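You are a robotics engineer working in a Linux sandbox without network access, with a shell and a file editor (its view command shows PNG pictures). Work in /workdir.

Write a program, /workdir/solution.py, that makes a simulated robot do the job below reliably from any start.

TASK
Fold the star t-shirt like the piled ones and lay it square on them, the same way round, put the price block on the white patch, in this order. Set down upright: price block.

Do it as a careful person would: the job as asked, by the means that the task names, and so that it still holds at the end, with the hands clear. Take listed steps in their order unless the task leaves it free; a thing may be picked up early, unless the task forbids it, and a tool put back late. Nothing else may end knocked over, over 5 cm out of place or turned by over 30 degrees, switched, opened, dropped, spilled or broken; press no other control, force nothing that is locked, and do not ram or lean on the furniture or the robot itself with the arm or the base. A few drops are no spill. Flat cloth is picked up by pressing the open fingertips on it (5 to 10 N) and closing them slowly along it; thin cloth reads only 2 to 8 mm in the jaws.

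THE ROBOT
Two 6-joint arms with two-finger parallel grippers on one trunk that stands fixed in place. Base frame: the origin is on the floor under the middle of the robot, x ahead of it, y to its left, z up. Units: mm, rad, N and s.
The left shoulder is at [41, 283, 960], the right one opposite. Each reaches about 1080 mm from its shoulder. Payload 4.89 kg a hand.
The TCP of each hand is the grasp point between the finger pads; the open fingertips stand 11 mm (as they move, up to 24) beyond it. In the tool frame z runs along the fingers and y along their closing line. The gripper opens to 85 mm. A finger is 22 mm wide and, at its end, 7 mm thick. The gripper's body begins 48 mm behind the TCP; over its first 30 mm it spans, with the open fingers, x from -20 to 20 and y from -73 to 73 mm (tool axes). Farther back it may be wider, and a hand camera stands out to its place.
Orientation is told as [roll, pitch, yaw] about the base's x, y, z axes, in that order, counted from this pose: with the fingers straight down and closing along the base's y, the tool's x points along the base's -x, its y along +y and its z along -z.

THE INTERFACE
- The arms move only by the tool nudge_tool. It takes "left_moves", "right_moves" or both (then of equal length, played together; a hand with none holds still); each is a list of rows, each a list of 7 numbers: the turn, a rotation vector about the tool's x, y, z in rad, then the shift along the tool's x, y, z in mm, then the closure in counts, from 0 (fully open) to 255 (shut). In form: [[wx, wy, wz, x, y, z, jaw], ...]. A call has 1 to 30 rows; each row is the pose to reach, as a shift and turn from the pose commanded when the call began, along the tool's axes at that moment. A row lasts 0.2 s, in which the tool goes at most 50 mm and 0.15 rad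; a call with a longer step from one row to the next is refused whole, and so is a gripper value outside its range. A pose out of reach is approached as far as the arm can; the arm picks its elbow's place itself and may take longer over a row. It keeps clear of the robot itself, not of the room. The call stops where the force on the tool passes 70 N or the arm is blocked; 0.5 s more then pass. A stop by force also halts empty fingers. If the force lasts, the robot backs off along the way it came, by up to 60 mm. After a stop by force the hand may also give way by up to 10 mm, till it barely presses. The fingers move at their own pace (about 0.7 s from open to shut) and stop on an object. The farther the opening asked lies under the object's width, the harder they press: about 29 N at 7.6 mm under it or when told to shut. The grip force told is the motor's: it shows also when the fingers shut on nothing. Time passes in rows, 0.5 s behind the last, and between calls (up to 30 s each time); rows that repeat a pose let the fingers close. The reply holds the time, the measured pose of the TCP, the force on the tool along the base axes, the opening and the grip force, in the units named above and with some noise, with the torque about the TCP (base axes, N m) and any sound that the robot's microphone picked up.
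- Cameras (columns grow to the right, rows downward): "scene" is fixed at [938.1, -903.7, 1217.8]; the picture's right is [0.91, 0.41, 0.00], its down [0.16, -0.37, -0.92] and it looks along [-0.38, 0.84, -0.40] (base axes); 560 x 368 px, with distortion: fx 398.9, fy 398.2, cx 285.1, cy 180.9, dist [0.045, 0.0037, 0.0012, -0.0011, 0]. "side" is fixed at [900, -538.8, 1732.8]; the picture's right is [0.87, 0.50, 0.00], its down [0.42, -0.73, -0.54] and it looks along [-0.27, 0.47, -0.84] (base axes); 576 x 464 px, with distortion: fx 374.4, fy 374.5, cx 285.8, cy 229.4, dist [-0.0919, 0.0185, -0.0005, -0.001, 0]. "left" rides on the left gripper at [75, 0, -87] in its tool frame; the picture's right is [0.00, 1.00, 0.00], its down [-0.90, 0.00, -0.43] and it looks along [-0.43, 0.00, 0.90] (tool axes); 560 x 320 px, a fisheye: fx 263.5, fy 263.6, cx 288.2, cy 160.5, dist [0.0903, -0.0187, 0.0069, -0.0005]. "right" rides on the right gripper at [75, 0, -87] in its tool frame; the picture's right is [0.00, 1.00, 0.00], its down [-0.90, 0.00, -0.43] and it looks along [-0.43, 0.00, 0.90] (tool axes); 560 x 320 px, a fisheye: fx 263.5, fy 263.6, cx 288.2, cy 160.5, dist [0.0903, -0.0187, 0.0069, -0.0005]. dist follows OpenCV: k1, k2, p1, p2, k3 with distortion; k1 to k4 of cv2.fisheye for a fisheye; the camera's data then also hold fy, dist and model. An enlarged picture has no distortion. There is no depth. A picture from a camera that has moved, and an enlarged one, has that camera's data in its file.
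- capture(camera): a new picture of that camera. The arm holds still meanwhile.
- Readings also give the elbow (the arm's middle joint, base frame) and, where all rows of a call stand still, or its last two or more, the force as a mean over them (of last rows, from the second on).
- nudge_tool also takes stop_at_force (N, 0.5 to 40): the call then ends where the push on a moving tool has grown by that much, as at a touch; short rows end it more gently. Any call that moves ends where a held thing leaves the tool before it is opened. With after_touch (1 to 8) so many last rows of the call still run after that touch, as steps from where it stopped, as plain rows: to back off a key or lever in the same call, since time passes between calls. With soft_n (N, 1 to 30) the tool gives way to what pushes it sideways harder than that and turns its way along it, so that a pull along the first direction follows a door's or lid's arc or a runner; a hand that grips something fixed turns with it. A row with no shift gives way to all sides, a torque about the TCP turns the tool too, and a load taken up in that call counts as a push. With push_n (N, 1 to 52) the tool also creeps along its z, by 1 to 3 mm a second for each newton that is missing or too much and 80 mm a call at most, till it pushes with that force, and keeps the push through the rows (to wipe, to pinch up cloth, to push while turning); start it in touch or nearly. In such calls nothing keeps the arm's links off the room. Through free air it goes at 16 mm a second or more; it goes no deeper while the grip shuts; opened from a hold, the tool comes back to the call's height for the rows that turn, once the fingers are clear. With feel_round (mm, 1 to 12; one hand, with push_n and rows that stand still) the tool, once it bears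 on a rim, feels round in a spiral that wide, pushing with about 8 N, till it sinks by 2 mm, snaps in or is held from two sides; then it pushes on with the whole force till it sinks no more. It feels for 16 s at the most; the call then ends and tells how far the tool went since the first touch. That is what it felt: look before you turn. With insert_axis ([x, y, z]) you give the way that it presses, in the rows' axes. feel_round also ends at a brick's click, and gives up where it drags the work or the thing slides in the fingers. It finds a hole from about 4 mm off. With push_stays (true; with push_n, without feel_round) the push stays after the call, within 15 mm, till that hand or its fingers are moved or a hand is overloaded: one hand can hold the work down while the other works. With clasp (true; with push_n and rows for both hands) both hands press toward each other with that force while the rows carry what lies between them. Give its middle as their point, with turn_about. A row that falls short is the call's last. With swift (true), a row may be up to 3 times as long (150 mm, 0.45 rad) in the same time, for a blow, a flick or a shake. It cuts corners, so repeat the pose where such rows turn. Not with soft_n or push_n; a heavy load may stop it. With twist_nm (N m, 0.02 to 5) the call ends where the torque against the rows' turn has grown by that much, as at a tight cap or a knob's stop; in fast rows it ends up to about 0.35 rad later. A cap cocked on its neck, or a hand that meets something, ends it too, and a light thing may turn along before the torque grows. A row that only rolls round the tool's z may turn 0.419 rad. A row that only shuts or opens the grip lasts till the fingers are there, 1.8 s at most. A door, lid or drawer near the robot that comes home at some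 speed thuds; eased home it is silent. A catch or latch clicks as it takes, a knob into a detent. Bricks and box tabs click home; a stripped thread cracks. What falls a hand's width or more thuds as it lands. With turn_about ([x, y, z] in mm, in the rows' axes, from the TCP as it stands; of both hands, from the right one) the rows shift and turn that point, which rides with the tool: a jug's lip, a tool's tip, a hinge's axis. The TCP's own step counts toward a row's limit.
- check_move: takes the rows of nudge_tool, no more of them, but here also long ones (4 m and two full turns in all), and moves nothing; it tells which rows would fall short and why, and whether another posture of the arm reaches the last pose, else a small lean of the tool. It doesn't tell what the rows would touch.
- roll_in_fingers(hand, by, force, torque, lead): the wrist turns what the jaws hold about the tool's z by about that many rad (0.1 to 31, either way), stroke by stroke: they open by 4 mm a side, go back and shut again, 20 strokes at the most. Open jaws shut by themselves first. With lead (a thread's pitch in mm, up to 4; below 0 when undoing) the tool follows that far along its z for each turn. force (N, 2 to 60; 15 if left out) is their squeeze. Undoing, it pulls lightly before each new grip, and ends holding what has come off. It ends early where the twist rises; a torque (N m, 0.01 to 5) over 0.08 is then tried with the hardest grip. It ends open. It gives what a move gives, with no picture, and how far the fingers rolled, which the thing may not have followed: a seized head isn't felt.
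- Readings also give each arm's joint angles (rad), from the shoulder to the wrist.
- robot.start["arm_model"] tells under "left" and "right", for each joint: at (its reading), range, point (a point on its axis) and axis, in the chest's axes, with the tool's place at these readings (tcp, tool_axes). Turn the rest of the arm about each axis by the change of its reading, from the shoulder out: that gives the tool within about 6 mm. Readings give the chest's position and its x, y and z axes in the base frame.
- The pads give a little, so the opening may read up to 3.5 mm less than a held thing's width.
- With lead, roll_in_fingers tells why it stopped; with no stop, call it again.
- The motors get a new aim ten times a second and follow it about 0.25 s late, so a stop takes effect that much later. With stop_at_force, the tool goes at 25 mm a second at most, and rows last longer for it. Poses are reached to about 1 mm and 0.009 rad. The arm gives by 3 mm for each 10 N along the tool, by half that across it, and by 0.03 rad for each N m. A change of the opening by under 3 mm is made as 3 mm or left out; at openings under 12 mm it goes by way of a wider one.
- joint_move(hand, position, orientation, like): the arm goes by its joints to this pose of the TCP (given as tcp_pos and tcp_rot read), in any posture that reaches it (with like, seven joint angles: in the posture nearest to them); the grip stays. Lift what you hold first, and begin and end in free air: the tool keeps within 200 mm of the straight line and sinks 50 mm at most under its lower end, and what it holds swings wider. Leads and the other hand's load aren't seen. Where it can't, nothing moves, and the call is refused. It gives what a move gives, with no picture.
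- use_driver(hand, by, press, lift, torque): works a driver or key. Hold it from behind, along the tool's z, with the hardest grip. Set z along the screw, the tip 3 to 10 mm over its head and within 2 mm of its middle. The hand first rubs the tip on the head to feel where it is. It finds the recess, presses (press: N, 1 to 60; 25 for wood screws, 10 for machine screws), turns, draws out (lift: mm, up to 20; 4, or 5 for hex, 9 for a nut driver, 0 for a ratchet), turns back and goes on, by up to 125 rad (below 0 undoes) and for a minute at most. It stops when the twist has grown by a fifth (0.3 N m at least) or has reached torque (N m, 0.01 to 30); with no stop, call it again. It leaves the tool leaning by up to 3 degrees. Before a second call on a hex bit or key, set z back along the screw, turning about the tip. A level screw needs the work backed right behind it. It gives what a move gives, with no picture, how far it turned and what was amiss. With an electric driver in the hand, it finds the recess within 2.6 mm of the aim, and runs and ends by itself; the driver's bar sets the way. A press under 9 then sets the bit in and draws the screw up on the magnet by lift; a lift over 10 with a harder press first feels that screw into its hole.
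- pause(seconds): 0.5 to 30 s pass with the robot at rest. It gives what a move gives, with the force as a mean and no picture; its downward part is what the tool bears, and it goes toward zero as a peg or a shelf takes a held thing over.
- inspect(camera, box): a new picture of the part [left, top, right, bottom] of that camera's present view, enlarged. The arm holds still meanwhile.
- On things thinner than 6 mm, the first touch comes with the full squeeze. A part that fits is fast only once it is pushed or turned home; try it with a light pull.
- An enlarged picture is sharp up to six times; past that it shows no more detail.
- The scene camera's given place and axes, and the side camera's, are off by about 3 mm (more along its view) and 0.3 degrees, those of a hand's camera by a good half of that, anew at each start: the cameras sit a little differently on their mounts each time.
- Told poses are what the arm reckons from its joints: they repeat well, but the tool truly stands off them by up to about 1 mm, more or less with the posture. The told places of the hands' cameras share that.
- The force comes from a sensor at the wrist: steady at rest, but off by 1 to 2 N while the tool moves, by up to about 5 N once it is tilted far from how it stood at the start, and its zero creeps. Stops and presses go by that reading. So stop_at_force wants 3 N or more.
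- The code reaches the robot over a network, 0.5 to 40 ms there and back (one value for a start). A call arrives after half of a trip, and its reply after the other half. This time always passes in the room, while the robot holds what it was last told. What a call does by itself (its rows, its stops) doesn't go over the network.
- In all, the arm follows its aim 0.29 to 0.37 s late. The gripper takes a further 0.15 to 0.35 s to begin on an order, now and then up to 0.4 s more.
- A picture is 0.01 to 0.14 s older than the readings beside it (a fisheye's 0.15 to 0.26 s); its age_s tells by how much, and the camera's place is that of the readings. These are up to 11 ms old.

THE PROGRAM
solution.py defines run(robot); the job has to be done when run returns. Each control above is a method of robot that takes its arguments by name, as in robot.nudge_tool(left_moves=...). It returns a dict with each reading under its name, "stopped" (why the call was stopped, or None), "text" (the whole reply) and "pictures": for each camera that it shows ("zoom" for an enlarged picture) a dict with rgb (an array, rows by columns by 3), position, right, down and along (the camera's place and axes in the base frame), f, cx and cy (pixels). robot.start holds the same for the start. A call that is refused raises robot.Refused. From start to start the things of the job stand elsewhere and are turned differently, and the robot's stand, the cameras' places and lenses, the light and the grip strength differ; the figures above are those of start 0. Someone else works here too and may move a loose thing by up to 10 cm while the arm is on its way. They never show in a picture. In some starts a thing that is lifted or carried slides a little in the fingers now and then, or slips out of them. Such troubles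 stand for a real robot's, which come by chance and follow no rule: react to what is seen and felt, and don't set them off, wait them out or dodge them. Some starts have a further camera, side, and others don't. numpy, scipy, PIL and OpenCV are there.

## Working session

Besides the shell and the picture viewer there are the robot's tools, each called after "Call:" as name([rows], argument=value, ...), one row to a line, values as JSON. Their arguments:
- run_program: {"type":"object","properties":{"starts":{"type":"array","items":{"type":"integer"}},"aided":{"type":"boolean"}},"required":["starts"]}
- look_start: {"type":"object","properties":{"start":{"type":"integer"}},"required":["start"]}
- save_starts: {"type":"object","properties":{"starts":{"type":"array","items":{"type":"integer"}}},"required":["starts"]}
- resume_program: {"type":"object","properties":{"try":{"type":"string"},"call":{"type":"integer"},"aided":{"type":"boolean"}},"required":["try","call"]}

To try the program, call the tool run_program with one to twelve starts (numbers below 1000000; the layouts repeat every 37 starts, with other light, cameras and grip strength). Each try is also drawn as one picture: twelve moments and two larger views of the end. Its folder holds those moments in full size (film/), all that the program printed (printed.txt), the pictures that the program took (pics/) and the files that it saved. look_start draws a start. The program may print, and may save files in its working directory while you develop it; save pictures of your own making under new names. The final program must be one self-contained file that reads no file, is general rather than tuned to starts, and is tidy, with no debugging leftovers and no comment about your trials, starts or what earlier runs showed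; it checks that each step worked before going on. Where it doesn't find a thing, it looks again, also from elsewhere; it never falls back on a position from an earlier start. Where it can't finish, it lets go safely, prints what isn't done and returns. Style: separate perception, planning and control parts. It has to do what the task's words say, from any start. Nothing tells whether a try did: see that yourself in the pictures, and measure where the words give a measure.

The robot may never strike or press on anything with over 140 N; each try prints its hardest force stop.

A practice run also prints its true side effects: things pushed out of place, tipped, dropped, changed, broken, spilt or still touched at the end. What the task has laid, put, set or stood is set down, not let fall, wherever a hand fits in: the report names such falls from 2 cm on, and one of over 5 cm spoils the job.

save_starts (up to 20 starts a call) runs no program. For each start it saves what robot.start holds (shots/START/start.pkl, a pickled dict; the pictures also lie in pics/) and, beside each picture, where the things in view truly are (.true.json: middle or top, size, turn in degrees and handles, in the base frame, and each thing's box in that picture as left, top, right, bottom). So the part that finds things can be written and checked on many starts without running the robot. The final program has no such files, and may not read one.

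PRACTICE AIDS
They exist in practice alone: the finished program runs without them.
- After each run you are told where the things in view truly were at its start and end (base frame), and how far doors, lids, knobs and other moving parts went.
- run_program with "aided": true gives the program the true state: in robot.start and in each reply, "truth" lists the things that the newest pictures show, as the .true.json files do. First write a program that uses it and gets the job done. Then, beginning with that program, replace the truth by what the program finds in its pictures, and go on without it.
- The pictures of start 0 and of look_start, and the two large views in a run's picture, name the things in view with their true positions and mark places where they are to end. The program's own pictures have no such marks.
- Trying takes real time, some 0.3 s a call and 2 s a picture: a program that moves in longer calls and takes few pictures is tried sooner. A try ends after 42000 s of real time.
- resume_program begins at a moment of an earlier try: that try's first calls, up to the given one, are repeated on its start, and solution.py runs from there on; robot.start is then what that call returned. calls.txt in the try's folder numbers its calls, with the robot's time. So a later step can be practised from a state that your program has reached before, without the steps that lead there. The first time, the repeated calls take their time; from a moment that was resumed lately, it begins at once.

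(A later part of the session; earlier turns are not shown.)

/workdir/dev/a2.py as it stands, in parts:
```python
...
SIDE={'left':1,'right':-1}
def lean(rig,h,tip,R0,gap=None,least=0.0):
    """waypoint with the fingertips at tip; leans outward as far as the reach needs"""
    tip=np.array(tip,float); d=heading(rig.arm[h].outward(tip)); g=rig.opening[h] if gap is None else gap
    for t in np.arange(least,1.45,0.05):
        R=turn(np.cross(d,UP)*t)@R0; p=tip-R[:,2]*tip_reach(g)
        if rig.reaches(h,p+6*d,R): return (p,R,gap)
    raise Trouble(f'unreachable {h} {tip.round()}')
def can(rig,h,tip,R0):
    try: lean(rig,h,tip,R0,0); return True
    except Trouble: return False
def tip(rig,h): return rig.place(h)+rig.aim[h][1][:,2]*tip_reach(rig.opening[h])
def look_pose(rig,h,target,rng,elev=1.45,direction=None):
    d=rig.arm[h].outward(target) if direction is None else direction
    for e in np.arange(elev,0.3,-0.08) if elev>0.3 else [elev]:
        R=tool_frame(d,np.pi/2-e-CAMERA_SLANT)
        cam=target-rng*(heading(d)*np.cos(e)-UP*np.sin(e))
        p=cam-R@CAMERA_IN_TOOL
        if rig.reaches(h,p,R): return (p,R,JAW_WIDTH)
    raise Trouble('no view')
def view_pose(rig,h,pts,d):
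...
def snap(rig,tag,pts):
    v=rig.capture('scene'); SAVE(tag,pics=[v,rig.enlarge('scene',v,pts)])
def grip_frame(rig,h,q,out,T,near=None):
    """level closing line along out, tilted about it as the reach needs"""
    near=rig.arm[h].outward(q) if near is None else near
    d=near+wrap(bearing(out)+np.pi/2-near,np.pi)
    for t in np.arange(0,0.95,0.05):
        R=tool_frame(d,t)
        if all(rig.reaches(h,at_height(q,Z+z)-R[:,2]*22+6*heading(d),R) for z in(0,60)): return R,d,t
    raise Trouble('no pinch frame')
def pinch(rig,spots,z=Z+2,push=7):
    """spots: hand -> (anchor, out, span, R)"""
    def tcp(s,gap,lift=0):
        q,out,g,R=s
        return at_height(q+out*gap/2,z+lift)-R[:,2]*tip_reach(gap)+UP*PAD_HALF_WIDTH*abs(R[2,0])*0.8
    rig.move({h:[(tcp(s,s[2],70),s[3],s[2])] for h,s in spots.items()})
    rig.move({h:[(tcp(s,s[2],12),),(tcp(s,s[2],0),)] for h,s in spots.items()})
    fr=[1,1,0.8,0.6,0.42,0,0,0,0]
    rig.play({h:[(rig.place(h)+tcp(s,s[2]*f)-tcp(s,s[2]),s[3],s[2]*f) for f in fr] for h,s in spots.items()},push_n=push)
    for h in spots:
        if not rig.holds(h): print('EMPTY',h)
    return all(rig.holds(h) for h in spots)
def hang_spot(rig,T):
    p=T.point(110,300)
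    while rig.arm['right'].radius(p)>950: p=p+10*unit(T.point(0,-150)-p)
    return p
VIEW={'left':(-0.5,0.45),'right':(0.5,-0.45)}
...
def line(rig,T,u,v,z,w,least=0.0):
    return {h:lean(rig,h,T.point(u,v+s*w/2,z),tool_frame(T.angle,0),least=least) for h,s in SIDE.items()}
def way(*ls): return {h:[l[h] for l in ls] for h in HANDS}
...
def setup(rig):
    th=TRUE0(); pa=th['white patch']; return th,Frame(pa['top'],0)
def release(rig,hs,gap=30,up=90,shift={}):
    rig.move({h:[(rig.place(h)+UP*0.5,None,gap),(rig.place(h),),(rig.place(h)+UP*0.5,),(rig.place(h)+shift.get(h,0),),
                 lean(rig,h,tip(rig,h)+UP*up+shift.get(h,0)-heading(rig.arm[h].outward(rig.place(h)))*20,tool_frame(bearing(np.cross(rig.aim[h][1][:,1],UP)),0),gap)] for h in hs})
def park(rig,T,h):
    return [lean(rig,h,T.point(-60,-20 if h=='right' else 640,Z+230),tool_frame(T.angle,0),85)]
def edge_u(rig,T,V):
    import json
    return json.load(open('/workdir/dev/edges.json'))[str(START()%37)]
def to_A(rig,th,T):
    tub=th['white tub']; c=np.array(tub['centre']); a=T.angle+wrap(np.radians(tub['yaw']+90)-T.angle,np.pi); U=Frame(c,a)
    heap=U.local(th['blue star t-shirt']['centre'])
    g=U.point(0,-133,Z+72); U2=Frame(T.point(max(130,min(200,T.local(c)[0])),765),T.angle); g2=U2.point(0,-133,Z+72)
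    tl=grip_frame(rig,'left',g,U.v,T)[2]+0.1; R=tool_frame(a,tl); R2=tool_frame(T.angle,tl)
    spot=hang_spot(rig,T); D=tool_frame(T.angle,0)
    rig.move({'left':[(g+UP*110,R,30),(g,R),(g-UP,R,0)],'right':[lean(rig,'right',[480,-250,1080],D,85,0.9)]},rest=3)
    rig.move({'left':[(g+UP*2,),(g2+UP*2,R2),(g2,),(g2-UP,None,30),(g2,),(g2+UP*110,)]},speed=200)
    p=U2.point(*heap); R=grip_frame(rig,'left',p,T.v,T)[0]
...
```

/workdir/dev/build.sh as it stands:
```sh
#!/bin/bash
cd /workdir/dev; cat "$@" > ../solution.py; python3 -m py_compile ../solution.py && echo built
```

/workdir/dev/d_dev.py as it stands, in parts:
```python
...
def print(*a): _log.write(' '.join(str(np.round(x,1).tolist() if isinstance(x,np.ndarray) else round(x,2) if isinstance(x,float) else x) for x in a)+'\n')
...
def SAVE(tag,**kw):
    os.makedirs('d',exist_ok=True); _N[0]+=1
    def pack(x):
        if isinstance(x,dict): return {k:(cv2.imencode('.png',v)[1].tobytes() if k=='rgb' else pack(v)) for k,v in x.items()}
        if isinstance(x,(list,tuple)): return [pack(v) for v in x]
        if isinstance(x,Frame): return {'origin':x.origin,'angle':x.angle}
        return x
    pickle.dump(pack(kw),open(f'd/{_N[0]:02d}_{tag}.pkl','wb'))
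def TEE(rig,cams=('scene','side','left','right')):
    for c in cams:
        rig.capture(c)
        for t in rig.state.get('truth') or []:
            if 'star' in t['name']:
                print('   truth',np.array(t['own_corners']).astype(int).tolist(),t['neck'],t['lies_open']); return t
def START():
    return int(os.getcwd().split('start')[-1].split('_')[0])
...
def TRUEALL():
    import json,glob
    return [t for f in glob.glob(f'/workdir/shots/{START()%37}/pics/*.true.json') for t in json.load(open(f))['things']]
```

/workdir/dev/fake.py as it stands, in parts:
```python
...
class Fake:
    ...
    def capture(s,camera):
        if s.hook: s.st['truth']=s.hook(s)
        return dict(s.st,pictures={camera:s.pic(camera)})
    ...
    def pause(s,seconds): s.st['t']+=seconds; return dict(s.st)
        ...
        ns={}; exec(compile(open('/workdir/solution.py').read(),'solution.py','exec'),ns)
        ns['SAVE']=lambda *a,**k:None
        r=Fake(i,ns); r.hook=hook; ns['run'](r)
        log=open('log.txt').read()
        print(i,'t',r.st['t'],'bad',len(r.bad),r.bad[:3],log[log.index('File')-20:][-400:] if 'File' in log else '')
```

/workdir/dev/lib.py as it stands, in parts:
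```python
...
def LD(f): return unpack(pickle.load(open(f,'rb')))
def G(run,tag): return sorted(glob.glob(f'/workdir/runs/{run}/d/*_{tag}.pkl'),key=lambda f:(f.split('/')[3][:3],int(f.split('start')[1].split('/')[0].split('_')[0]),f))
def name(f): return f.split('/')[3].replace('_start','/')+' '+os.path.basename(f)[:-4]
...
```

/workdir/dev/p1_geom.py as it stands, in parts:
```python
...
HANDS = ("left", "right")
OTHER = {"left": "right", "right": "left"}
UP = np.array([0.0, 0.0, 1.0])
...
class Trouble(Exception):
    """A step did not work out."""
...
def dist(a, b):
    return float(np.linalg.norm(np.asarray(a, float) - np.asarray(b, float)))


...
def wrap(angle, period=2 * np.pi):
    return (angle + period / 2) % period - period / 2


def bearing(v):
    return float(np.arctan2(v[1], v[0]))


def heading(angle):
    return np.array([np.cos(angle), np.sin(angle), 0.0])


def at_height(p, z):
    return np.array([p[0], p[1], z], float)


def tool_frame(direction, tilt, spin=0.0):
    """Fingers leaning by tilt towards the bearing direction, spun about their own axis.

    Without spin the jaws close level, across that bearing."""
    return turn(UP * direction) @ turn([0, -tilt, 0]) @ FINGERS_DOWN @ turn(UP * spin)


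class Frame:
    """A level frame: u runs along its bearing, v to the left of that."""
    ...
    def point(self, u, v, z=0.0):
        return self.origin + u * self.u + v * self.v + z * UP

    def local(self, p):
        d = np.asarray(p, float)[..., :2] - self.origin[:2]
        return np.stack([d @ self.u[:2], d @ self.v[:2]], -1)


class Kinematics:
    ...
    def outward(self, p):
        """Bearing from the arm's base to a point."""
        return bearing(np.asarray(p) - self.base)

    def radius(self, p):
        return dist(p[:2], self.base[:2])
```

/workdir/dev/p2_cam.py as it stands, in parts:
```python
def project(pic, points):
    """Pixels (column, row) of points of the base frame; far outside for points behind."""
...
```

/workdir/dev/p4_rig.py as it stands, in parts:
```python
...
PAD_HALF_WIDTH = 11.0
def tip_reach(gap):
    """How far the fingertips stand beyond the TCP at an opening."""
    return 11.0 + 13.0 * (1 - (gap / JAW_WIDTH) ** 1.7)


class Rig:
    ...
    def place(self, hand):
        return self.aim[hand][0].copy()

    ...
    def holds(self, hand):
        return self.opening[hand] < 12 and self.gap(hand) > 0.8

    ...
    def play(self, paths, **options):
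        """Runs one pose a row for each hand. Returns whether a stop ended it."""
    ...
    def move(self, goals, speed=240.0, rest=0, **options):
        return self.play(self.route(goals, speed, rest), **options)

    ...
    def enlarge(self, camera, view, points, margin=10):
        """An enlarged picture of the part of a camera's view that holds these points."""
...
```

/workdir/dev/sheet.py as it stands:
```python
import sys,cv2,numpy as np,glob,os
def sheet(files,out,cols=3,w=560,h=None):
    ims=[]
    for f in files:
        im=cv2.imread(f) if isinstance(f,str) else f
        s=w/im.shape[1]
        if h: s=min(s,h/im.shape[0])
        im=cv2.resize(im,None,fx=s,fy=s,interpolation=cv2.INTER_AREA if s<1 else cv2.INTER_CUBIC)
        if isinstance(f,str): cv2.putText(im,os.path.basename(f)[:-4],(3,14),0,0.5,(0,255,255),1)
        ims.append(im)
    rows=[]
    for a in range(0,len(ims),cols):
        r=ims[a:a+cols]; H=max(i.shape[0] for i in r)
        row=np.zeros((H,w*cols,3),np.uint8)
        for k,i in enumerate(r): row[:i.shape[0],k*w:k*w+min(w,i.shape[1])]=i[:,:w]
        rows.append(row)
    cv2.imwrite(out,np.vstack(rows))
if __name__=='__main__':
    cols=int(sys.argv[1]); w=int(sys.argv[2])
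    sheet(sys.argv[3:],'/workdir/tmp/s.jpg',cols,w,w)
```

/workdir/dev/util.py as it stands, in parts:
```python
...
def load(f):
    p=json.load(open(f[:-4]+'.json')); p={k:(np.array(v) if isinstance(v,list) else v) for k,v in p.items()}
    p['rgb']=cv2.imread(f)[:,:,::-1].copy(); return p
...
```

View /workdir/tmp/s.jpg

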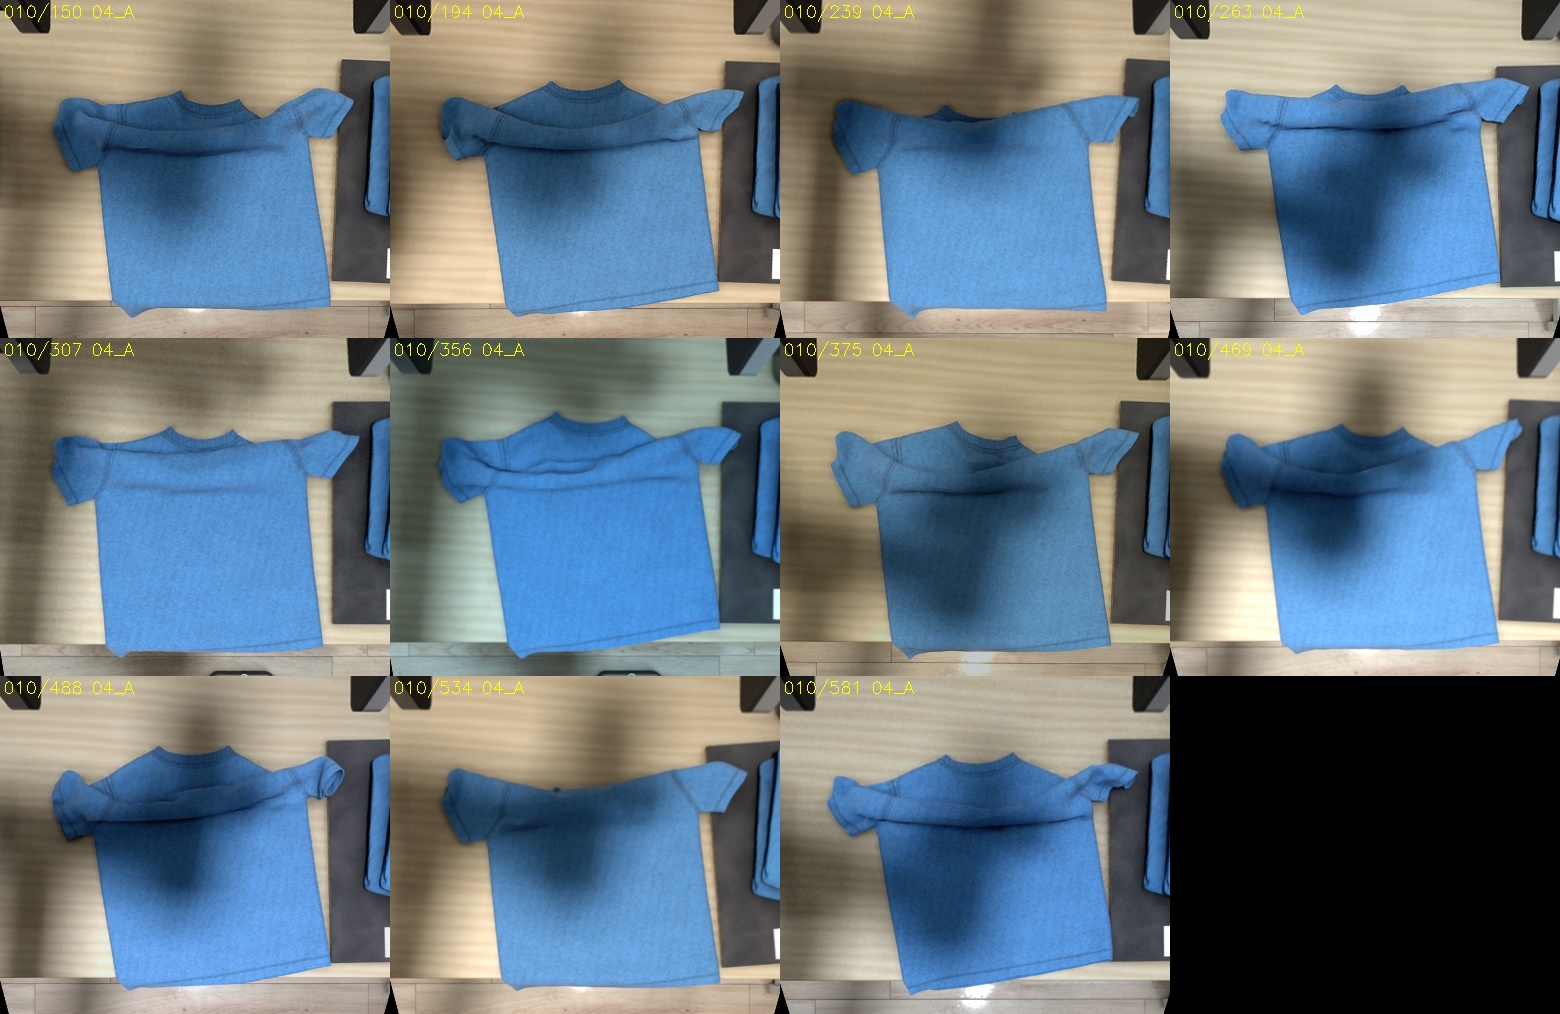

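```bash
cd /workdir; cat > dev/p3_top.py <<'E'


# One half of the flat shirt's outline, from the middle of the neck round to the middle of the hem,
# as (towards the collar, across), counted from midway between the collar's tips.
HALF_OUTLINE = [(-13, 0), (-10, 28), (0, 54), (-15, 73), (-25, 100), (-50, 155), (-64, 185), (-113, 252),
                (-198, 201), (-187, 163), (-440, 159), (-440, 0)]
NECK, COLLAR_TIP, SHOULDER, SLEEVE_TIP, ARMPIT, HEM_CORNER, HEM = 0, 2, 4, 7, 9, 10, 11
OUTLINE_STEP = 3.0


def resample(line, step=OUTLINE_STEP):
    """Evenly spaced points along a line of complex points."""
    run = np.r_[0, np.cumsum(np.abs(np.diff(line)))]
    at = np.arange(0, run[-1], step)
    return np.interp(at, run, line.real) + 1j * np.interp(at, run, line.imag)


def outline(right, left):
    """The shirt's outline from a corner on its right side over the neck to one on its left."""
    half = np.array([complex(*p) for p in HALF_OUTLINE])
    return resample(np.r_[half[right:0:-1].conj(), half[:left + 1]])


def blueness(rgb):
    rgb = cv2.GaussianBlur(rgb.astype(np.float32), (0, 0), 1.0)
    return (rgb[..., 2] - rgb[..., 0]) / (rgb[..., 2] + rgb[..., 0] + 20)


class TopView:
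    """A picture redrawn to scale on a level; rows run along a frame's u, columns along its v."""

    def __init__(self, pic, frame, u_range, v_range, z, step=1.5):
        self.frame, self.z, self.step = frame, z, step
        self.u, self.v = np.meshgrid(np.arange(*u_range, step), np.arange(*v_range, step), indexing="ij")
        pixels = project(pic, frame.point(self.u[..., None], self.v[..., None], z)).astype(np.float32)
        self.rgb = cv2.remap(pic["rgb"], pixels[..., 0], pixels[..., 1], cv2.INTER_LINEAR)
        self.seen = ((pixels >= 0) & (pixels <= np.array(pic["rgb"].shape[1::-1]) - 1)).all(-1)

    def sample(self, image, points):
        """An image's values at complex points (u + iv)."""
        cells = [(points.real - self.u[0, 0]) / self.step, (points.imag - self.v[0, 0]) / self.step]
        return ndimage.map_coordinates(image, cells, order=1, mode="nearest")


class Silhouette:
    """The largest patch of a mask in a top view."""

    def __init__(self, view, mask):
        labels, count = ndimage.label(ndimage.binary_opening(mask, iterations=2))
        if not count:
            raise Trouble("the shirt is not in view")
        self.view = view
        self.mask = ndimage.binary_fill_holes(labels == np.bincount(labels.ravel())[1:].argmax() + 1)
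        self.area = self.mask.sum() * view.step**2
        inner, outer = (ndimage.distance_transform_edt(m) for m in (self.mask, ~self.mask))
        self.depth = ndimage.gaussian_filter(inner - outer, 0.8) * view.step
        cells = max(cv2.findContours(self.mask.astype(np.uint8), cv2.RETR_EXTERNAL, cv2.CHAIN_APPROX_NONE)[0], key=len)
        rim = (view.u + 1j * view.v)[cells[:, 0, 1], cells[:, 0, 0]]
        rim = ndimage.gaussian_filter1d(rim, 1.5, mode="wrap")
        self.rim = resample(rim if np.sum((rim.conj() * np.roll(rim, -1)).imag) > 0 else rim[::-1])

    def fit(self, shape):
        """The frame in which a stretch of outline lies best on the rim, and the share of it that does."""
        middle = shape.mean()
        stretches = self.rim[(np.arange(len(self.rim))[:, None] + np.arange(len(shape))) % len(self.rim)]
        centres = stretches.mean(1)
        angles = np.angle(stretches @ (shape - middle).conj())

        def gaps(x):
            return self.view.sample(self.depth, x[0] + 1j * x[1] + np.exp(1j * x[2]) * (shape - middle))

        guesses = np.stack([centres.real, centres.imag, angles])
        cost = np.minimum(np.abs(gaps(guesses[..., None])), 15).mean(1)
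        lows = np.flatnonzero(cost == ndimage.minimum_filter1d(cost, 9, mode="wrap"))
        fits = [optimize.least_squares(gaps, guesses[:, i], loss="cauchy", f_scale=2.5, x_scale=[1, 1, 0.01])
                for i in lows[np.argsort(cost[lows])[:5]]]
        u, v, angle = (best := min(fits, key=lambda f: f.cost)).x
        origin = u + 1j * v - np.exp(1j * angle) * middle
        frame = self.view.frame
        return Frame(frame.point(origin.real, origin.imag), frame.angle + angle), np.mean(np.abs(best.fun) < 5)

    def rim_in(self, frame):
        return frame.local(self.view.frame.point(self.rim.real[:, None], self.rim.imag[:, None]))
E
cat > tmp/m.py <<'E'
import sys; sys.path.insert(0,'/workdir/dev')
from lib import *
exec(open('/workdir/dev/p3_top.py').read())
import time
ims=[]; rims=[]
for f in G('010*','diag'):
    d=LD(f); T=d['T']; t0=time.time()
    v=TopView(d['pics'][1],T,(-110,400),(125,660),744)
    s=Silhouette(v,blueness(v.rgb)>0.15)
    S,q=s.fit(outline(SHOULDER,ARMPIT)); S2,q2=s.fit(outline(ARMPIT,SHOULDER))
    t=d['truth']; print(name(f),round(q,2),round(q2,2),np.degrees(S.angle-T.angle).round(),S.local(np.array(t['own_corners']+[t['neck']])).round().tolist(),round(time.time()-t0,2))
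    rims.append(s.rim_in(S))
im=np.full((1000,1200,3),255,np.uint8)
for r in rims: cv2.polylines(im,[np.c_[600-r[:,1]*2,40-r[:,0]*2].astype(np.int32)],1,(255,120,0),1)
o=outline(HEM,HEM); cv2.polylines(im,[np.c_[600-o.imag*2,40-o.real*2].astype(np.int32)],1,(0,0,255),1)
cv2.imwrite('/workdir/tmp/s.jpg',im)
o=outline(SHOULDER,ARMPIT); 
for p in o[::4]:
    n=np.mean([r[np.argmin(np.hypot(r[:,0]-p.real,r[:,1]-p.imag))] for r in rims],0); print(n.round().astype(int).tolist(),end=' ')
E
python3 tmp/m.py
```

```text
010/150 03_diag 1.0 0.4 -38.0 [[-105.0, 106.0], [-406.0, 157.0], [-108.0, 249.0], [-131.0, -216.0], [-12.0, 1.0]] 0.08
010/194 03_diag 1.0 0.44 -43.0 [[-171.0, 95.0], [-423.0, 103.0], [-102.0, 244.0], [-129.0, -223.0], [-7.0, 2.0]] 0.08
010/239 03_diag 1.0 0.45 -39.0 [[-113.0, 106.0], [-391.0, 152.0], [-108.0, 246.0], [-128.0, -218.0], [-11.0, 0.0]] 0.08
010/263 03_diag 1.0 0.44 -41.0 [[-134.0, 102.0], [-426.0, 133.0], [-108.0, 247.0], [-124.0, -216.0], [-10.0, 2.0]] 0.09
010/307 03_diag 1.0 0.41 -41.0 [[-169.0, 102.0], [-442.0, 134.0], [-112.0, 243.0], [-136.0, -216.0], [-12.0, 1.0]] 0.09
010/356 03_diag 0.98 0.48 -39.0 [[-96.0, 99.0], [-382.0, 150.0], [-102.0, 245.0], [-134.0, -223.0], [-10.0, -3.0]] 0.09
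010/375 03_diag 1.0 0.38 -39.0 [[-109.0, 107.0], [-402.0, 156.0], [-104.0, 249.0], [-126.0, -215.0], [-8.0, 4.0]] 0.08
010/469 03_diag 1.0 0.35 -43.0 [[-155.0, 101.0], [-433.0, 122.0], [-102.0, 247.0], [-136.0, -221.0], [-9.0, 1.0]] 0.08
010/488 03_diag 0.99 0.57 -39.0 [[-149.0, 109.0], [-414.0, 122.0], [-106.0, 246.0], [-142.0, -227.0], [-11.0, -1.0]] 0.09
010/534 03_diag 1.0 0.44 -41.0 [[-120.0, 107.0], [-414.0, 144.0], [-106.0, 246.0], [-123.0, -220.0], [-8.0, -1.0]] 0.1
010/581 03_diag 1.0 0.4 -45.0 [[-165.0, 103.0], [-437.0, 113.0], [-104.0, 244.0], [-131.0, -223.0], [-11.0, -3.0]] 0.08
[-28, -98] [-22, -88] [-17, -77] [-11, -67] [-3, -58] [-4, -48] [-8, -36] [-10, -25] [-12, -13] [-13, -1] [-13, 11] [-11, 23] [-9, 35] [-4, 47] [-3, 56] [-10, 65] [-15, 76] [-20, 87] [-24, 98] [-29, 109] [-34, 120] [-40, 130] [-45, 141] [-50, 152] [-55, 163] [-61, 173] [-67, 184] [-73, 194] [-79, 204] [-86, 214] [-92, 224] [-99, 234] [-106, 244] [-115, 250] [-126, 246] [-135, 239] [-145, 232] [-155, 226] [-165, 219] [-175, 213] [-186, 206] [-194, 201] [-195, 191] [-191, 180] [-187, 168] 
```

View /workdir/tmp/s.jpg

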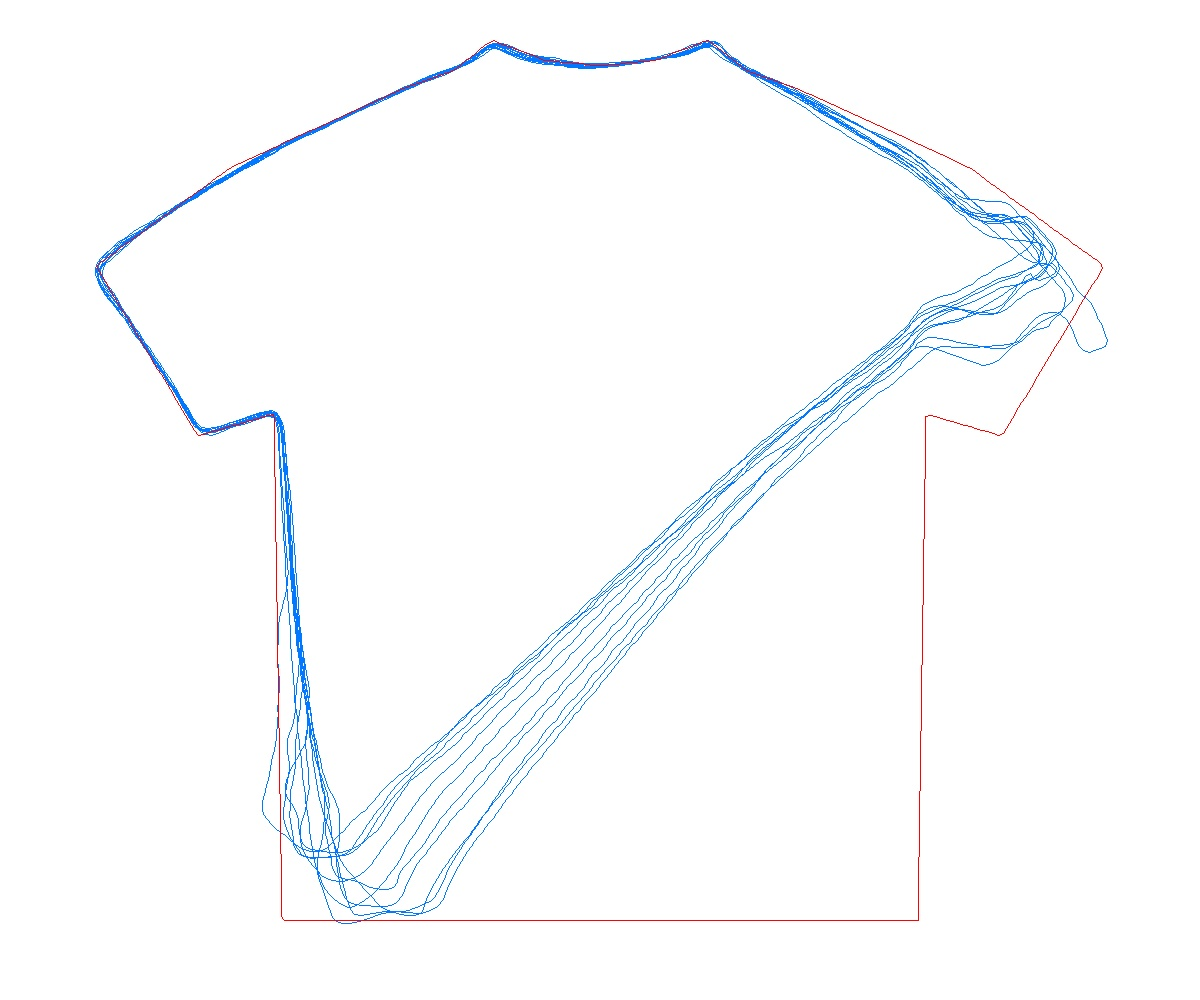

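```bash
cd /workdir; python3 - <<'E'
s=open('dev/p3_top.py').read()
a=s.index('def outline(right, left)'); b=s.index('def blueness')
s=s[:a]+'''def outline(first, last):
    """A stretch of the shirt's outline between two corners; those on its right side count below zero."""
    half = np.array([complex(*p) for p in HALF_OUTLINE])
    return resample(np.r_[half[:0:-1].conj(), half][HEM + first:HEM + last + 1])


'''+s[b:]
s=s.replace("(-50, 155), (-64, 185), (-113, 252)","(-51, 155), (-68, 185), (-113, 253)")
open('dev/p3_top.py','w').write(s)
a2=open('dev/a2.py').read()
head=a2[:a2.index('def pinch(')]
mid=a2[a2.index('def hang_spot'):a2.index('def to_A')]
open('dev/h.py','w').write(head+mid)
E
cat > dev/a3.py <<'E'
def ridge(rig,spots,z=Z+2,push=7):
    """spots: hand -> (point, span, R); the fingers close on the point from both sides"""
    def tcp(s,gap,lift=0):
        q,g,R=s
        return at_height(q,z+lift)-R[:,2]*tip_reach(gap)+UP*PAD_HALF_WIDTH*abs(R[2,0])*0.8
    rig.move({h:[(tcp(s,s[1],70),s[2],s[1])] for h,s in spots.items()})
    rig.move({h:[(tcp(s,s[1],12),),(tcp(s,s[1],0),)] for h,s in spots.items()})
    fr=[1,1,0.8,0.6,0.42,0,0,0,0]
    rig.play({h:[(rig.place(h)+tcp(s,s[1]*f)-tcp(s,s[1]),s[2],s[1]*f) for f in fr] for h,s in spots.items()},push_n=push)
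    for h in spots:
        if not rig.holds(h): raise Trouble('empty '+h)
def pair(rig,F,u,v,z,w,R0,least=0.0):
    return {h:lean(rig,h,F.point(u,v+s*w/2,z),R0[h],least=least) for h,s in SIDE.items()}
def far(rig,F,v,w,z,R0,u):
    while not all(can(rig,h,F.point(u,v+s*w/2,z),R0[h]) for h,s in SIDE.items()): u-=10
    return u
def shirt_view(rig,h,T,ur,vr,tag,others={},z=Z):
    pts=[T.point(a,b,z) for a in ur for b in vr]
    rig.move({h:[view_pose(rig,h,pts,T.angle)],**others},rest=1)
    pic=rig.capture(h); t=[x for x in rig.state['truth'] if 'star' in x['name']]
    zm=rig.enlarge(h,pic,pts,25)
    t=t[0] if t else TEE(rig)
    print(tag,np.round(T.local(np.array(t['own_corners']+[t['neck']]))).astype(int).tolist(),np.array(t['own_corners'])[:,2]-Z,t['lies_open'],'top',t['top_z']-Z)
    SAVE(tag,pics=[pic,zm],truth=t,T=T)
    v=TopView(zm,T,(ur[0]-25,ur[1]+25),(vr[0]-15,vr[1]+25),z+5)
    return Silhouette(v,blueness(v.rgb)>0.15),t
def regrasp(rig,hold,spot,length):
    free=OTHER[hold]; top=rig.place(hold); low=at_height(spot,top[2]-length)
    d=rig.arm[free].outward(spot)
    for attempt in range(3):
        pics=[]; ts=[]
        for a in VIEW[free]:
            rig.move({free:[look_pose(rig,free,low+UP*40,300,0.0,d+a)]})
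            pics.append(rig.capture(free)); ts.append(TEE(rig,(free,'scene','side')))
        i=int(np.array(ts[-1]['own_corners'])[:,2].argmin())
        while dist(ts[-1]['own_corners'][i],ts[-2]['own_corners'][i])>10 and len(ts)<6:
            rig.robot.pause(seconds=0.6); pics.append(rig.capture(free)); ts.append(TEE(rig,(free,'scene','side')))
        g=np.array(ts[-1]['own_corners'][i])+14*UP; print('target',i,dist(top,g))
        R=tool_frame(d,1.3); SAVE('hang',pics=pics,truth=ts,top=top,free=free,target=i)
        rig.move({free:[(g-R[:,2]*120,R,70),(g-R[:,2]*4,R),(g-R[:,2]*5,R,0)]},rest=4)
        if rig.holds(free): return i
        rig.move({free:[(g-R[:,2]*6,R,70),(g-R[:,2]*120,)]})
    raise Trouble('missed')
def to_diag(rig,th,T):
    tub=th['white tub']; c=np.array(tub['centre']); a=T.angle+wrap(np.radians(tub['yaw']+90)-T.angle,np.pi); U=Frame(c,a)
    heap=U.local(th['blue star t-shirt']['centre'])
    g=U.point(0,-133,Z+72); U2=Frame(T.point(max(130,min(200,T.local(c)[0])),785),T.angle); g2=U2.point(0,-133,Z+72)
    tl=grip_frame(rig,'left',g,U.v,T)[2]+0.1; R=tool_frame(a,tl); R2=tool_frame(T.angle,tl)
    spot=hang_spot(rig,T); D=tool_frame(T.angle,0)
    rig.move({'left':[(g+UP*110,R,30),(g,R),(g-UP,R,0)],'right':[lean(rig,'right',[480,-250,1080],D,85,0.9)]},rest=3)
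    rig.move({'left':[(g+UP*2,),(g2+UP*2,R2),(g2,),(g2-UP,None,30),(g2,),(g2+UP*110,)]},speed=200)
    p=U2.point(*heap); R=grip_frame(rig,'left',p,T.v,T)[0]
    rig.move({'left':[(at_height(p,Z+165),R,52),(at_height(p,Z+58),),(at_height(p,Z+57),None,0)]},rest=4)
    def rad(h,p): return tool_frame(rig.arm[h].outward(p),0)
    rig.move({'left':[lean(rig,'left',at_height(p,Z+340),rad('left',p),least=0.5),lean(rig,'left',at_height(spot,Z+455),rad('left',spot),least=0.9)]})
    regrasp(rig,'left',spot,280)
    L=dist(rig.place('left'),rig.place('right'))*0.8; u,v=T.local(spot)
    rig.move(way(line(rig,T,u,v,Z+420,L,0.9)))
    rig.move({'left':[(rig.place('left')+UP,None,85)]},rest=2)
    rig.move({'left':[(rig.place('left')-heading(rig.arm['left'].outward(spot))*220+T.v*40,)],'right':[lean(rig,'right',at_height(spot,Z+580),rad('right',spot),least=1.2)]})
    regrasp(rig,'right',spot,450)
    return u
def work(rig):
    th,T=setup(rig); global VAR,EDGE
    k=START()//37
    VAR=dict(k=(1.0,1.1,1.2)[k%3],drag=(1.05,1.3)[k//3%2],span=(30,44)[k%2]); print(VAR)
    E=EDGE=edge_u(rig,T,320)
    u=to_diag(rig,th,T)
    D={h:tool_frame(T.angle,0) for h in HANDS}; W=440
    for ue,phi in sorted(((a,b) for a in range(E+340,150,-10) for b in np.arange(0,0.4,0.05)),key=lambda x:-x[0]+100*x[1]):
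        F=Frame(T.point(ue,375),T.angle-phi)
        if all(rig.arm[h].radius(F.point(0,s*W/2))<1065 and can(rig,h,F.point(0,s*W/2,Z+25),D[h]) for h,s in SIDE.items()): break
    print('diag at',ue,phi); D={h:tool_frame(F.angle,0) for h in HANDS}
    rig.move(way(line(rig,T,u,355,Z+390,W-40,0.8),pair(rig,F,-335,0,Z+355,W,D,0.4)),rest=2); TEE(rig)
    rig.move(way(pair(rig,F,-325,0,Z+290,W,D,0.3),pair(rig,F,-85,0,Z+70,W,D,0.2),pair(rig,F,0,0,Z+25,W,D,0.2)),speed=200)
    release(rig,['right'],45)
    sil,t=shirt_view(rig,'right',T,(-70,270),(140,580),'diag')
    S,q=sil.fit(outline(-ARMPIT,SHOULDER)); print('fit',q,sil.fit(outline(-SHOULDER,ARMPIT))[1],T.local(S.origin),np.degrees(S.angle-T.angle),S.local(np.array(t['own_corners']+[t['neck']])))
    q=S.point(-38,-95); print('shoulder',T.local(q),E)
    d=T.angle+wrap(S.angle-T.angle+np.pi/2)-np.pi/2
    rig.move({'right':[lean(rig,'right',at_height(q,Z+200),tool_frame((d+T.angle)/2,0),30)]})
    ridge(rig,{'right':(q,30,tool_frame(d,0))})
    W=dist(tip(rig,'left'),tip(rig,'right'))-4; print('W',W); V=190+W/2
    D={'left':tool_frame(T.angle,0),'right':tool_frame(T.angle-np.pi/2,0)}
    um=far(rig,T,V,W,Z+300,D,E+370); print('um',um)
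    F=Frame((tip(rig,'left')+tip(rig,'right'))/2,bearing(tip(rig,'left')-tip(rig,'right'))-np.pi/2)
    rig.move(way(pair(rig,F,0,0,Z+150,W,{'left':D['left'],'right':tool_frame(d,0)},0.2),pair(rig,T,um-60,V,Z+360,W,D,0.5),pair(rig,T,um,V,Z+350,W,D,0.6)),rest=2); TEE(rig)
    pts=[T.point(a,b,Z+c) for a in(-60,300) for b in(130,620) for c in(0,380)]
    snap(rig,'hangC',pts)
    rig.move(way(pair(rig,T,um,V,Z+310,W,D,0.6),pair(rig,T,E+95,V,Z+70,W,D,0.4),pair(rig,T,E+10,V,Z+22,W,D,0.2)),speed=200)
    release(rig,['left'],45)
    sil,t=shirt_view(rig,'left',T,(-60,330),(150,620),'C')
    S,q=sil.fit(outline(ARMPIT,HEM)); S2,q2=sil.fit(outline(-COLLAR_TIP,HEM))
    print('fit',q,q2,T.local(S.origin),T.local(S2.origin),np.degrees(S.angle-T.angle),S.local(np.array(t['own_corners']+[t['neck']])),'R',S.local(tip(rig,'right')))
    r=sil.rim_in(S); r=r[(abs(r[:,1]+95)<12)&(r[:,0]<-330)]; a=r[:,0].mean() if len(r) else -440
    q=S.point(a+14,-95); print('hem',a,T.local(q))
    ridge(rig,{'left':(q,30,tool_frame(T.angle+wrap(S.angle+np.pi-T.angle),0))})
    W=dist(tip(rig,'left'),tip(rig,'right'))-3; print('W',W); V=190+W/2
    D={'left':tool_frame(T.angle+np.pi/2,0),'right':tool_frame(T.angle-np.pi/2,0)}
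    ur=190; u0=ur-VAR['drag']*157
    rig.move(way(pair(rig,T,20,V,Z+120,W,D),pair(rig,T,u0+20,V,Z+350,W,D),pair(rig,T,u0,V,Z+350,W,D)),rest=3); TEE(rig); snap(rig,'hangS',pts)
    rig.move(way(pair(rig,T,u0,V,Z+335,W,D),pair(rig,T,ur,V,Z+178,W,D)),speed=150,rest=1); TEE(rig); snap(rig,'rev',pts)
    ue=ur-15-165*VAR['k']
    rig.move(way(pair(rig,T,ur-15,V,Z+175,W,D),pair(rig,T,ue+20,V,Z+28,W,D,0.5),pair(rig,T,ue,V,Z+14,W,D,0.6)),speed=150)
    p={h:rig.aim[h] for h in HANDS}
    rig.move({h:[(q+UP*0.5,None,22),(q,),(q+UP*0.5,),(q-R[:,2]*35,),(q-R[:,2]*35+UP*100,)] for h,(q,R) in p.items()},speed=150)
    sil,t=shirt_view(rig,'left',T,(-50,240),(140,630),'strip',others={'right':park(rig,T,'right')})
    (c,size,ang)=cv2.minAreaRect(np.c_[sil.rim.real,sil.rim.imag].astype(np.float32))
    S=Frame(T.point(*c),T.angle-np.pi/2+wrap(np.radians(ang),np.pi/2)); r=sil.rim_in(S); top=r[:,0].max()
    def edges(a): b=r[abs(r[:,0]-top-a)<10,1]; return np.array([b.min(),b.max()])
    print('strip size',np.ptp(r[:,0]),'ang',np.degrees(S.angle-T.angle),'edges',[edges(a).round().tolist() for a in(-45,-130,-222,-320,-405)],'truth',S.local(np.array(t['own_corners']+[t['neck']]))-[top,0],'ue',ue)
    lo,hi=edges(-222); qs={'left':S.point(top-222,hi-14),'right':S.point(top-222,lo+14)}; d=S.angle+np.pi/2
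    tl=grip_frame(rig,'left',qs['left'],S.u,T,near=T.angle)[2]; tilt={'left':tl,'right':max(tl+0.35,grip_frame(rig,'right',qs['right'],S.u,T,near=T.angle)[2])}
    g=VAR['span']
    rig.move({'left':[lean(rig,'left',at_height(qs['left']+T.v*60,Z+160),tool_frame(d,tl),g)]})
    ridge(rig,{h:(qs[h],g,tool_frame(d,tilt[h])) for h in HANDS},z=Z+6)
    W=dist(*qs.values()); m=(qs['left']+qs['right'])/2
    pile=max((x for x in TRUEALL() if x['name'].startswith('folded')),key=lambda x:x['centre'][2]); P=Frame(pile['centre'],T.angle+wrap(np.radians(pile['yaw']+90)-T.angle,np.pi)); top=790
    def held(F,u,z,least=0.0,s=1): return pair(rig,F,u,0,z,W,{'left':tool_frame(F.angle+np.pi/2,tl*(1-s)),'right':tool_frame(F.angle+np.pi/2,tilt['right']*(1-s)+0.15*s)},least)
    rows=[held(Frame(m,S.angle),0,Z+z,s=0) for z in(60,250)]
    for s in np.arange(1,7)/6: rows.append(held(Frame(m+s*(P.point(0,60)-m),S.angle+s*(P.angle-S.angle)),0,Z+300,s=s))
    D={'left':tool_frame(P.angle+np.pi/2,0),'right':tool_frame(P.angle+np.pi/2,0.15)}
    um=far(rig,P,0,W,top+205,D,145); print('pile um',um)
    rig.move(way(*rows,held(P,um,top+230,0.6)),speed=200,rest=3); TEE(rig)
    pts=[P.point(a,b,Z+c) for a in(-130,160) for b in(-130,130) for c in(0,330)]; snap(rig,'over',pts)
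    n=-114+3+g/2
    rig.move(way(held(P,um,top+205,0.6),held(P,n+25,top+26,0.8),held(P,n,top+14,0.9)),speed=150)
    p={h:rig.aim[h] for h in HANDS}
    rig.move({h:[(q+UP*0.5,None,24),(q,),(q+UP*0.5,),(q-R[:,2]*40,),(q-R[:,2]*60+UP*100,)] for h,(q,R) in p.items()},speed=150)
    sil,t=shirt_view(rig,'right',P,(-140,140),(-120,120),'piled',z=top+10,others={'left':park(rig,T,'left')}); print('piled',P.local(np.array(t['corners'])),[(x['centre'],x['yaw']) for x in rig.state['truth'] if 'folded' in x['name']],pile['centre'])
    snap(rig,'end',[P.point(a,b,Z+c) for a in(-130,130) for b in(-110,110) for c in(0,80)])
E
python3 - <<'E'
s=open('/workdir/dev/fake.py').read()
s=s.replace("        ns['SAVE']=lambda *a,**k:None\n","""        ns['SAVE']=lambda *a,**k:None
        exec(open('/workdir/dev/fake_sil.py').read(),ns)
""")
open('/workdir/dev/fake.py','w').write(s)
open('/workdir/dev/fake_sil.py','w').write('''
_sv=shirt_view; _Sil=Silhouette
def shirt_view(rig,h,T,ur,vr,tag,others={},z=Z):
    global Silhouette
    def make(v,mask):
        half=np.array([complex(*p) for p in HALF_OUTLINE]); o=np.r_[half[:0:-1].conj(),half]
        if tag=='diag':
            o=o[:19]; o[0]=o[1]; a=np.exp(-1j*np.radians(141)); o=(o-(-426-150j))*a+complex(*T.local(tip(rig,'left')))
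        elif tag=='C': o=(o-(-38-95j))*-1j+complex(*T.local(tip(rig,'right')))
        elif tag=='strip': o=(o.real+1j*np.clip(o.imag,-95,95))*-1j+complex(85,155)
        else: o=np.array([-114-95j,114-95j,114+95j,-114+95j])
        m=np.zeros(v.u.shape,np.uint8); cv2.fillPoly(m,[np.c_[(o.imag-v.v[0,0])/v.step,(o.real-v.u[0,0])/v.step].astype(np.int32)],1)
        return _Sil(v,m>0)
    Silhouette=make
    return _sv(rig,h,T,ur,vr,tag,others,z)
''')
E
dev/build.sh p1_geom.py p2_cam.py p3_top.py p4_rig.py d_dev.py h.py a3.py; python3 dev/fake.py 2 9 17 4 11 23 5 13 25 7 16 26; grep -h -E "diag at|shoulder|um|^W" tmp/fake/x_start{2,9,5,13,25}/log.txt
```

```text
built
2 t 49.5 bad 13 [(43.8, 'right', [669.0, 111.0, 834.0]), (46.1, 'right', [669.0, 111.0, 805.0]), (46.1, 'right', [669.0, 111.0, 776.0])] ~^^^^^^^^^^^^^^^^^^^^^^^^^^^^^^^^^^^^^^^^^^^^^^^^^^^^^^^^^^^^^^^^^^
  File "solution.py", line 486, in pair
    return {h:lean(rig,h,F.point(u,v+s*w/2,z),R0[h],least=least) for h,s in SIDE.items()}
              ~~~~^^^^^^^^^^^^^^^^^^^^^^^^^^^^^^^^^^^^^^^^^^^^^^
  File "solution.py", line 398, in lean
    raise Trouble(f'unreachable {h} {tip.round()}')
Trouble: unreachable right [671. 112. 890.]


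9 t 101.7 bad 0 [] 
17 t 49.7 bad 14 [(44.0, 'right', [611.0, 193.0, 848.0]), (44.0, 'right', [611.0, 193.0, 834.0]), (46.3, 'right', [611.0, 193.0, 805.0])] ~^^^^^^^^^^^^^^^^^^^^^^^^^^^^^^^^^^^^^^^^^^^^^^^^^^^^^^^^^^^^^^^^^^
  File "solution.py", line 486, in pair
    return {h:lean(rig,h,F.point(u,v+s*w/2,z),R0[h],least=least) for h,s in SIDE.items()}
              ~~~~^^^^^^^^^^^^^^^^^^^^^^^^^^^^^^^^^^^^^^^^^^^^^^
  File "solution.py", line 398, in lean
    raise Trouble(f'unreachable {h} {tip.round()}')
Trouble: unreachable right [613. 194. 890.]


4 t 101.5 bad 0 [] 
11 t 50.1 bad 13 [(44.4, 'right', [573.0, 138.0, 834.0]), (46.7, 'right', [573.0, 138.0, 805.0]), (46.7, 'right', [573.0, 138.0, 776.0])] ~^^^^^^^^^^^^^^^^^^^^^^^^^^^^^^^^^^^^^^^^^^^^^^^^^^^^^^^^^^^^^^^^^^
  File "solution.py", line 486, in pair
    return {h:lean(rig,h,F.point(u,v+s*w/2,z),R0[h],least=least) for h,s in SIDE.items()}
              ~~~~^^^^^^^^^^^^^^^^^^^^^^^^^^^^^^^^^^^^^^^^^^^^^^
  File "solution.py", line 398, in lean
    raise Trouble(f'unreachable {h} {tip.round()}')
Trouble: unreachable right [574. 139. 890.]


23 t 49.9 bad 13 [(44.2, 'right', [571.0, 135.0, 834.0]), (46.5, 'right', [571.0, 135.0, 805.0]), (46.5, 'right', [571.0, 135.0, 776.0])] ~^^^^^^^^^^^^^^^^^^^^^^^^^^^^^^^^^^^^^^^^^^^^^^^^^^^^^^^^^^^^^^^^^^
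  File "solution.py", line 486, in pair
    return {h:lean(rig,h,F.point(u,v+s*w/2,z),R0[h],least=least) for h,s in SIDE.items()}
              ~~~~^^^^^^^^^^^^^^^^^^^^^^^^^^^^^^^^^^^^^^^^^^^^^^
  File "solution.py", line 398, in lean
    raise Trouble(f'unreachable {h} {tip.round()}')
Trouble: unreachable right [572. 136. 890.]


5 t 101.5 bad 14 [(43.8, 'right', [723.0, 109.0, 834.0]), (46.1, 'right', [723.0, 109.0, 805.0]), (46.1, 'right', [723.0, 109.0, 776.0])] 
13 t 49.5 bad 13 [(43.8, 'right', [717.0, 138.0, 834.0]), (46.1, 'right', [717.0, 138.0, 805.0]), (46.1, 'right', [717.0, 138.0, 776.0])] ~^^^^^^^^^^^^^^^^^^^^^^^^^^^^^^^^^^^^^^^^^^^^^^^^^^^^^^^^^^^^^^^^^^
  File "solution.py", line 486, in pair
    return {h:lean(rig,h,F.point(u,v+s*w/2,z),R0[h],least=least) for h,s in SIDE.items()}
              ~~~~^^^^^^^^^^^^^^^^^^^^^^^^^^^^^^^^^^^^^^^^^^^^^^
  File "solution.py", line 398, in lean
    raise Trouble(f'unreachable {h} {tip.round()}')
Trouble: unreachable right [718. 139. 890.]


25 t 102.1 bad 0 [] 
7 t 49.7 bad 13 [(44.0, 'right', [666.0, 168.0, 834.0]), (46.3, 'right', [666.0, 168.0, 805.0]), (46.3, 'right', [666.0, 168.0, 776.0])] ~^^^^^^^^^^^^^^^^^^^^^^^^^^^^^^^^^^^^^^^^^^^^^^^^^^^^^^^^^^^^^^^^^^
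  File "solution.py", line 486, in pair
    return {h:lean(rig,h,F.point(u,v+s*w/2,z),R0[h],least=least) for h,s in SIDE.items()}
              ~~~~^^^^^^^^^^^^^^^^^^^^^^^^^^^^^^^^^^^^^^^^^^^^^^
  File "solution.py", line 398, in lean
    raise Trouble(f'unreachable {h} {tip.round()}')
Trouble: unreachable right [668. 169. 890.]


16 t 50.3 bad 13 [(44.6, 'right', [622.0, 86.0, 834.0]), (46.9, 'right', [622.0, 86.0, 805.0]), (46.9, 'right', [622.0, 86.0, 776.0])] ~^^^^^^^^^^^^^^^^^^^^^^^^^^^^^^^^^^^^^^^^^^^^^^^^^^^^^^^^^^^^^^^^^^
  File "solution.py", line 486, in pair
    return {h:lean(rig,h,F.point(u,v+s*w/2,z),R0[h],least=least) for h,s in SIDE.items()}
              ~~~~^^^^^^^^^^^^^^^^^^^^^^^^^^^^^^^^^^^^^^^^^^^^^^
  File "solution.py", line 398, in lean
    raise Trouble(f'unreachable {h} {tip.round()}')
Trouble: unreachable right [623.  87. 890.]


26 t 101.3 bad 0 [] 
diag at 284 0.0
shoulder [15.4, 308.1] -56
W 389.67
um 314
    rig.move(way(pair(rig,F,0,0,Z+150,W,{'left':D['left'],'right':tool_frame(d,0)},0.2),pair(rig,T,um-60,V,Z+360,W,D,0.5),pair(rig,T,um,V,Z+350,W,D,0.6)),rest=2); TEE(rig)
diag at 276 0.0
shoulder [7.2, 308.1] -64
W 389.79
um 306
W 384.52
pile um 145
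diag at 287 0.0
shoulder [18.4, 308.1] -53
W 389.67
um 317
W 384.51
pile um 125
diag at 274 0.0
shoulder [5.3, 308.0] -66
W 389.8
um 304
    rig.move(way(pair(rig,F,0,0,Z+150,W,{'left':D['left'],'right':tool_frame(d,0)},0.2),pair(rig,T,um-60,V,Z+360,W,D,0.5),pair(rig,T,um,V,Z+350,W,D,0.6)),rest=2); TEE(rig)
diag at 287 0.0
shoulder [18.4, 308.1] -53
W 389.67
um 317
W 384.51
pile um 145
```

```bash
cd /workdir; python3 - <<'E'
import pickle,numpy as np
s=pickle.load(open('shots/0/start.pkl','rb'))
for h in('left','right'):
    m=s['arm_model'][h]
    for k,v in m.items(): print(h,k,np.round(v,2).tolist())
E
```

```text
left at [0.14, -0.03, 0.0, 1.69, 1.66, 1.57, 0.14]
left range [[-2.97, 2.97], [-1.66, 1.95], [0.0, 0.0], [0.03, 2.86], [-1.15, 4.76], [-2.97, 2.97], [-3.05, 3.05]]
left point [[60.0, 420.0, 0.0], [41.0, 283.3, 0.0], [41.0, 283.3, 0.0], [46.8, 414.8, 424.8], [433.4, 361.0, 388.5], [415.9, 235.3, 388.5], [515.0, 221.5, 288.5]]
left axis [[0.0, 0.0, -1.0], [0.14, 0.99, 0.0], [0.0, 0.0, 0.0], [0.14, 0.99, 0.0], [-0.14, -0.99, 0.0], [0.99, -0.14, 0.0], [-0.0, 0.0, 1.0]]Traceback (most recent call last):
  File "<stdin>", line 5, in <module>
    return _wrapfunc(a, 'round', decimals=decimals, out=out)
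    return _wrapit(obj, method, *args, **kwds)
    result = getattr(arr, method)(*args, **kwds)
numpy._core._exceptions._UFuncOutputCastingError: Cannot cast ufunc 'multiply' output from dtype('float64') to dtype('bool') with casting rule 'same_kind'
```

```bash
cd /workdir; python3 - <<'E'
s=open('dev/a3.py').read()
s=s.replace("d=T.angle+wrap(S.angle-T.angle+np.pi/2)-np.pi/2","d=T.angle+wrap(S.angle+np.pi-T.angle)")
s=s.replace("'right':tool_frame(T.angle-np.pi/2,0)","'right':tool_frame(T.angle+np.pi/2,0)")
s=s.replace("    rig.move({'right':[lean(rig,'right',at_height(q,Z+200),tool_frame((d+T.angle)/2,0),30)]})\n","")
open('dev/a3.py','w').write(s)
E
dev/build.sh p1_geom.py p2_cam.py p3_top.py p4_rig.py d_dev.py h.py a3.py; python3 dev/fake.py 2 9 17 4 11 23 5 13 25 7 16 26; grep -h -E "pile um" tmp/fake/x_start{2,9,17,4,11,23,5,13,25,7,16,26}/log.txt | tr '\n' ' '; python3 -c "
L=[2,9,17,4,11,23,5,13,25,7,16,26]; print([l+37*(18+i) for i,l in enumerate(L)])"
```

```text
built
2 t 98.6 bad 0 [] 
9 t 99.0 bad 0 [] 
17 t 99.0 bad 0 [] 
4 t 98.6 bad 0 [] 
11 t 99.6 bad 0 [] 
23 t 99.4 bad 0 [] 
5 t 98.6 bad 0 [] 
13 t 98.8 bad 0 [] 
25 t 99.2 bad 0 [] 
7 t 98.8 bad 0 [] 
16 t 99.4 bad 0 [] 
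26 t 98.4 bad 0 [] 
pile um 145 pile um 145 pile um 145 pile um 105 pile um 145 pile um 145 pile um 125 pile um 145 pile um 145 pile um 145 pile um 145 pile um 105 [668, 712, 757, 781, 825, 874, 893, 938, 987, 1006, 1052, 1099]
```

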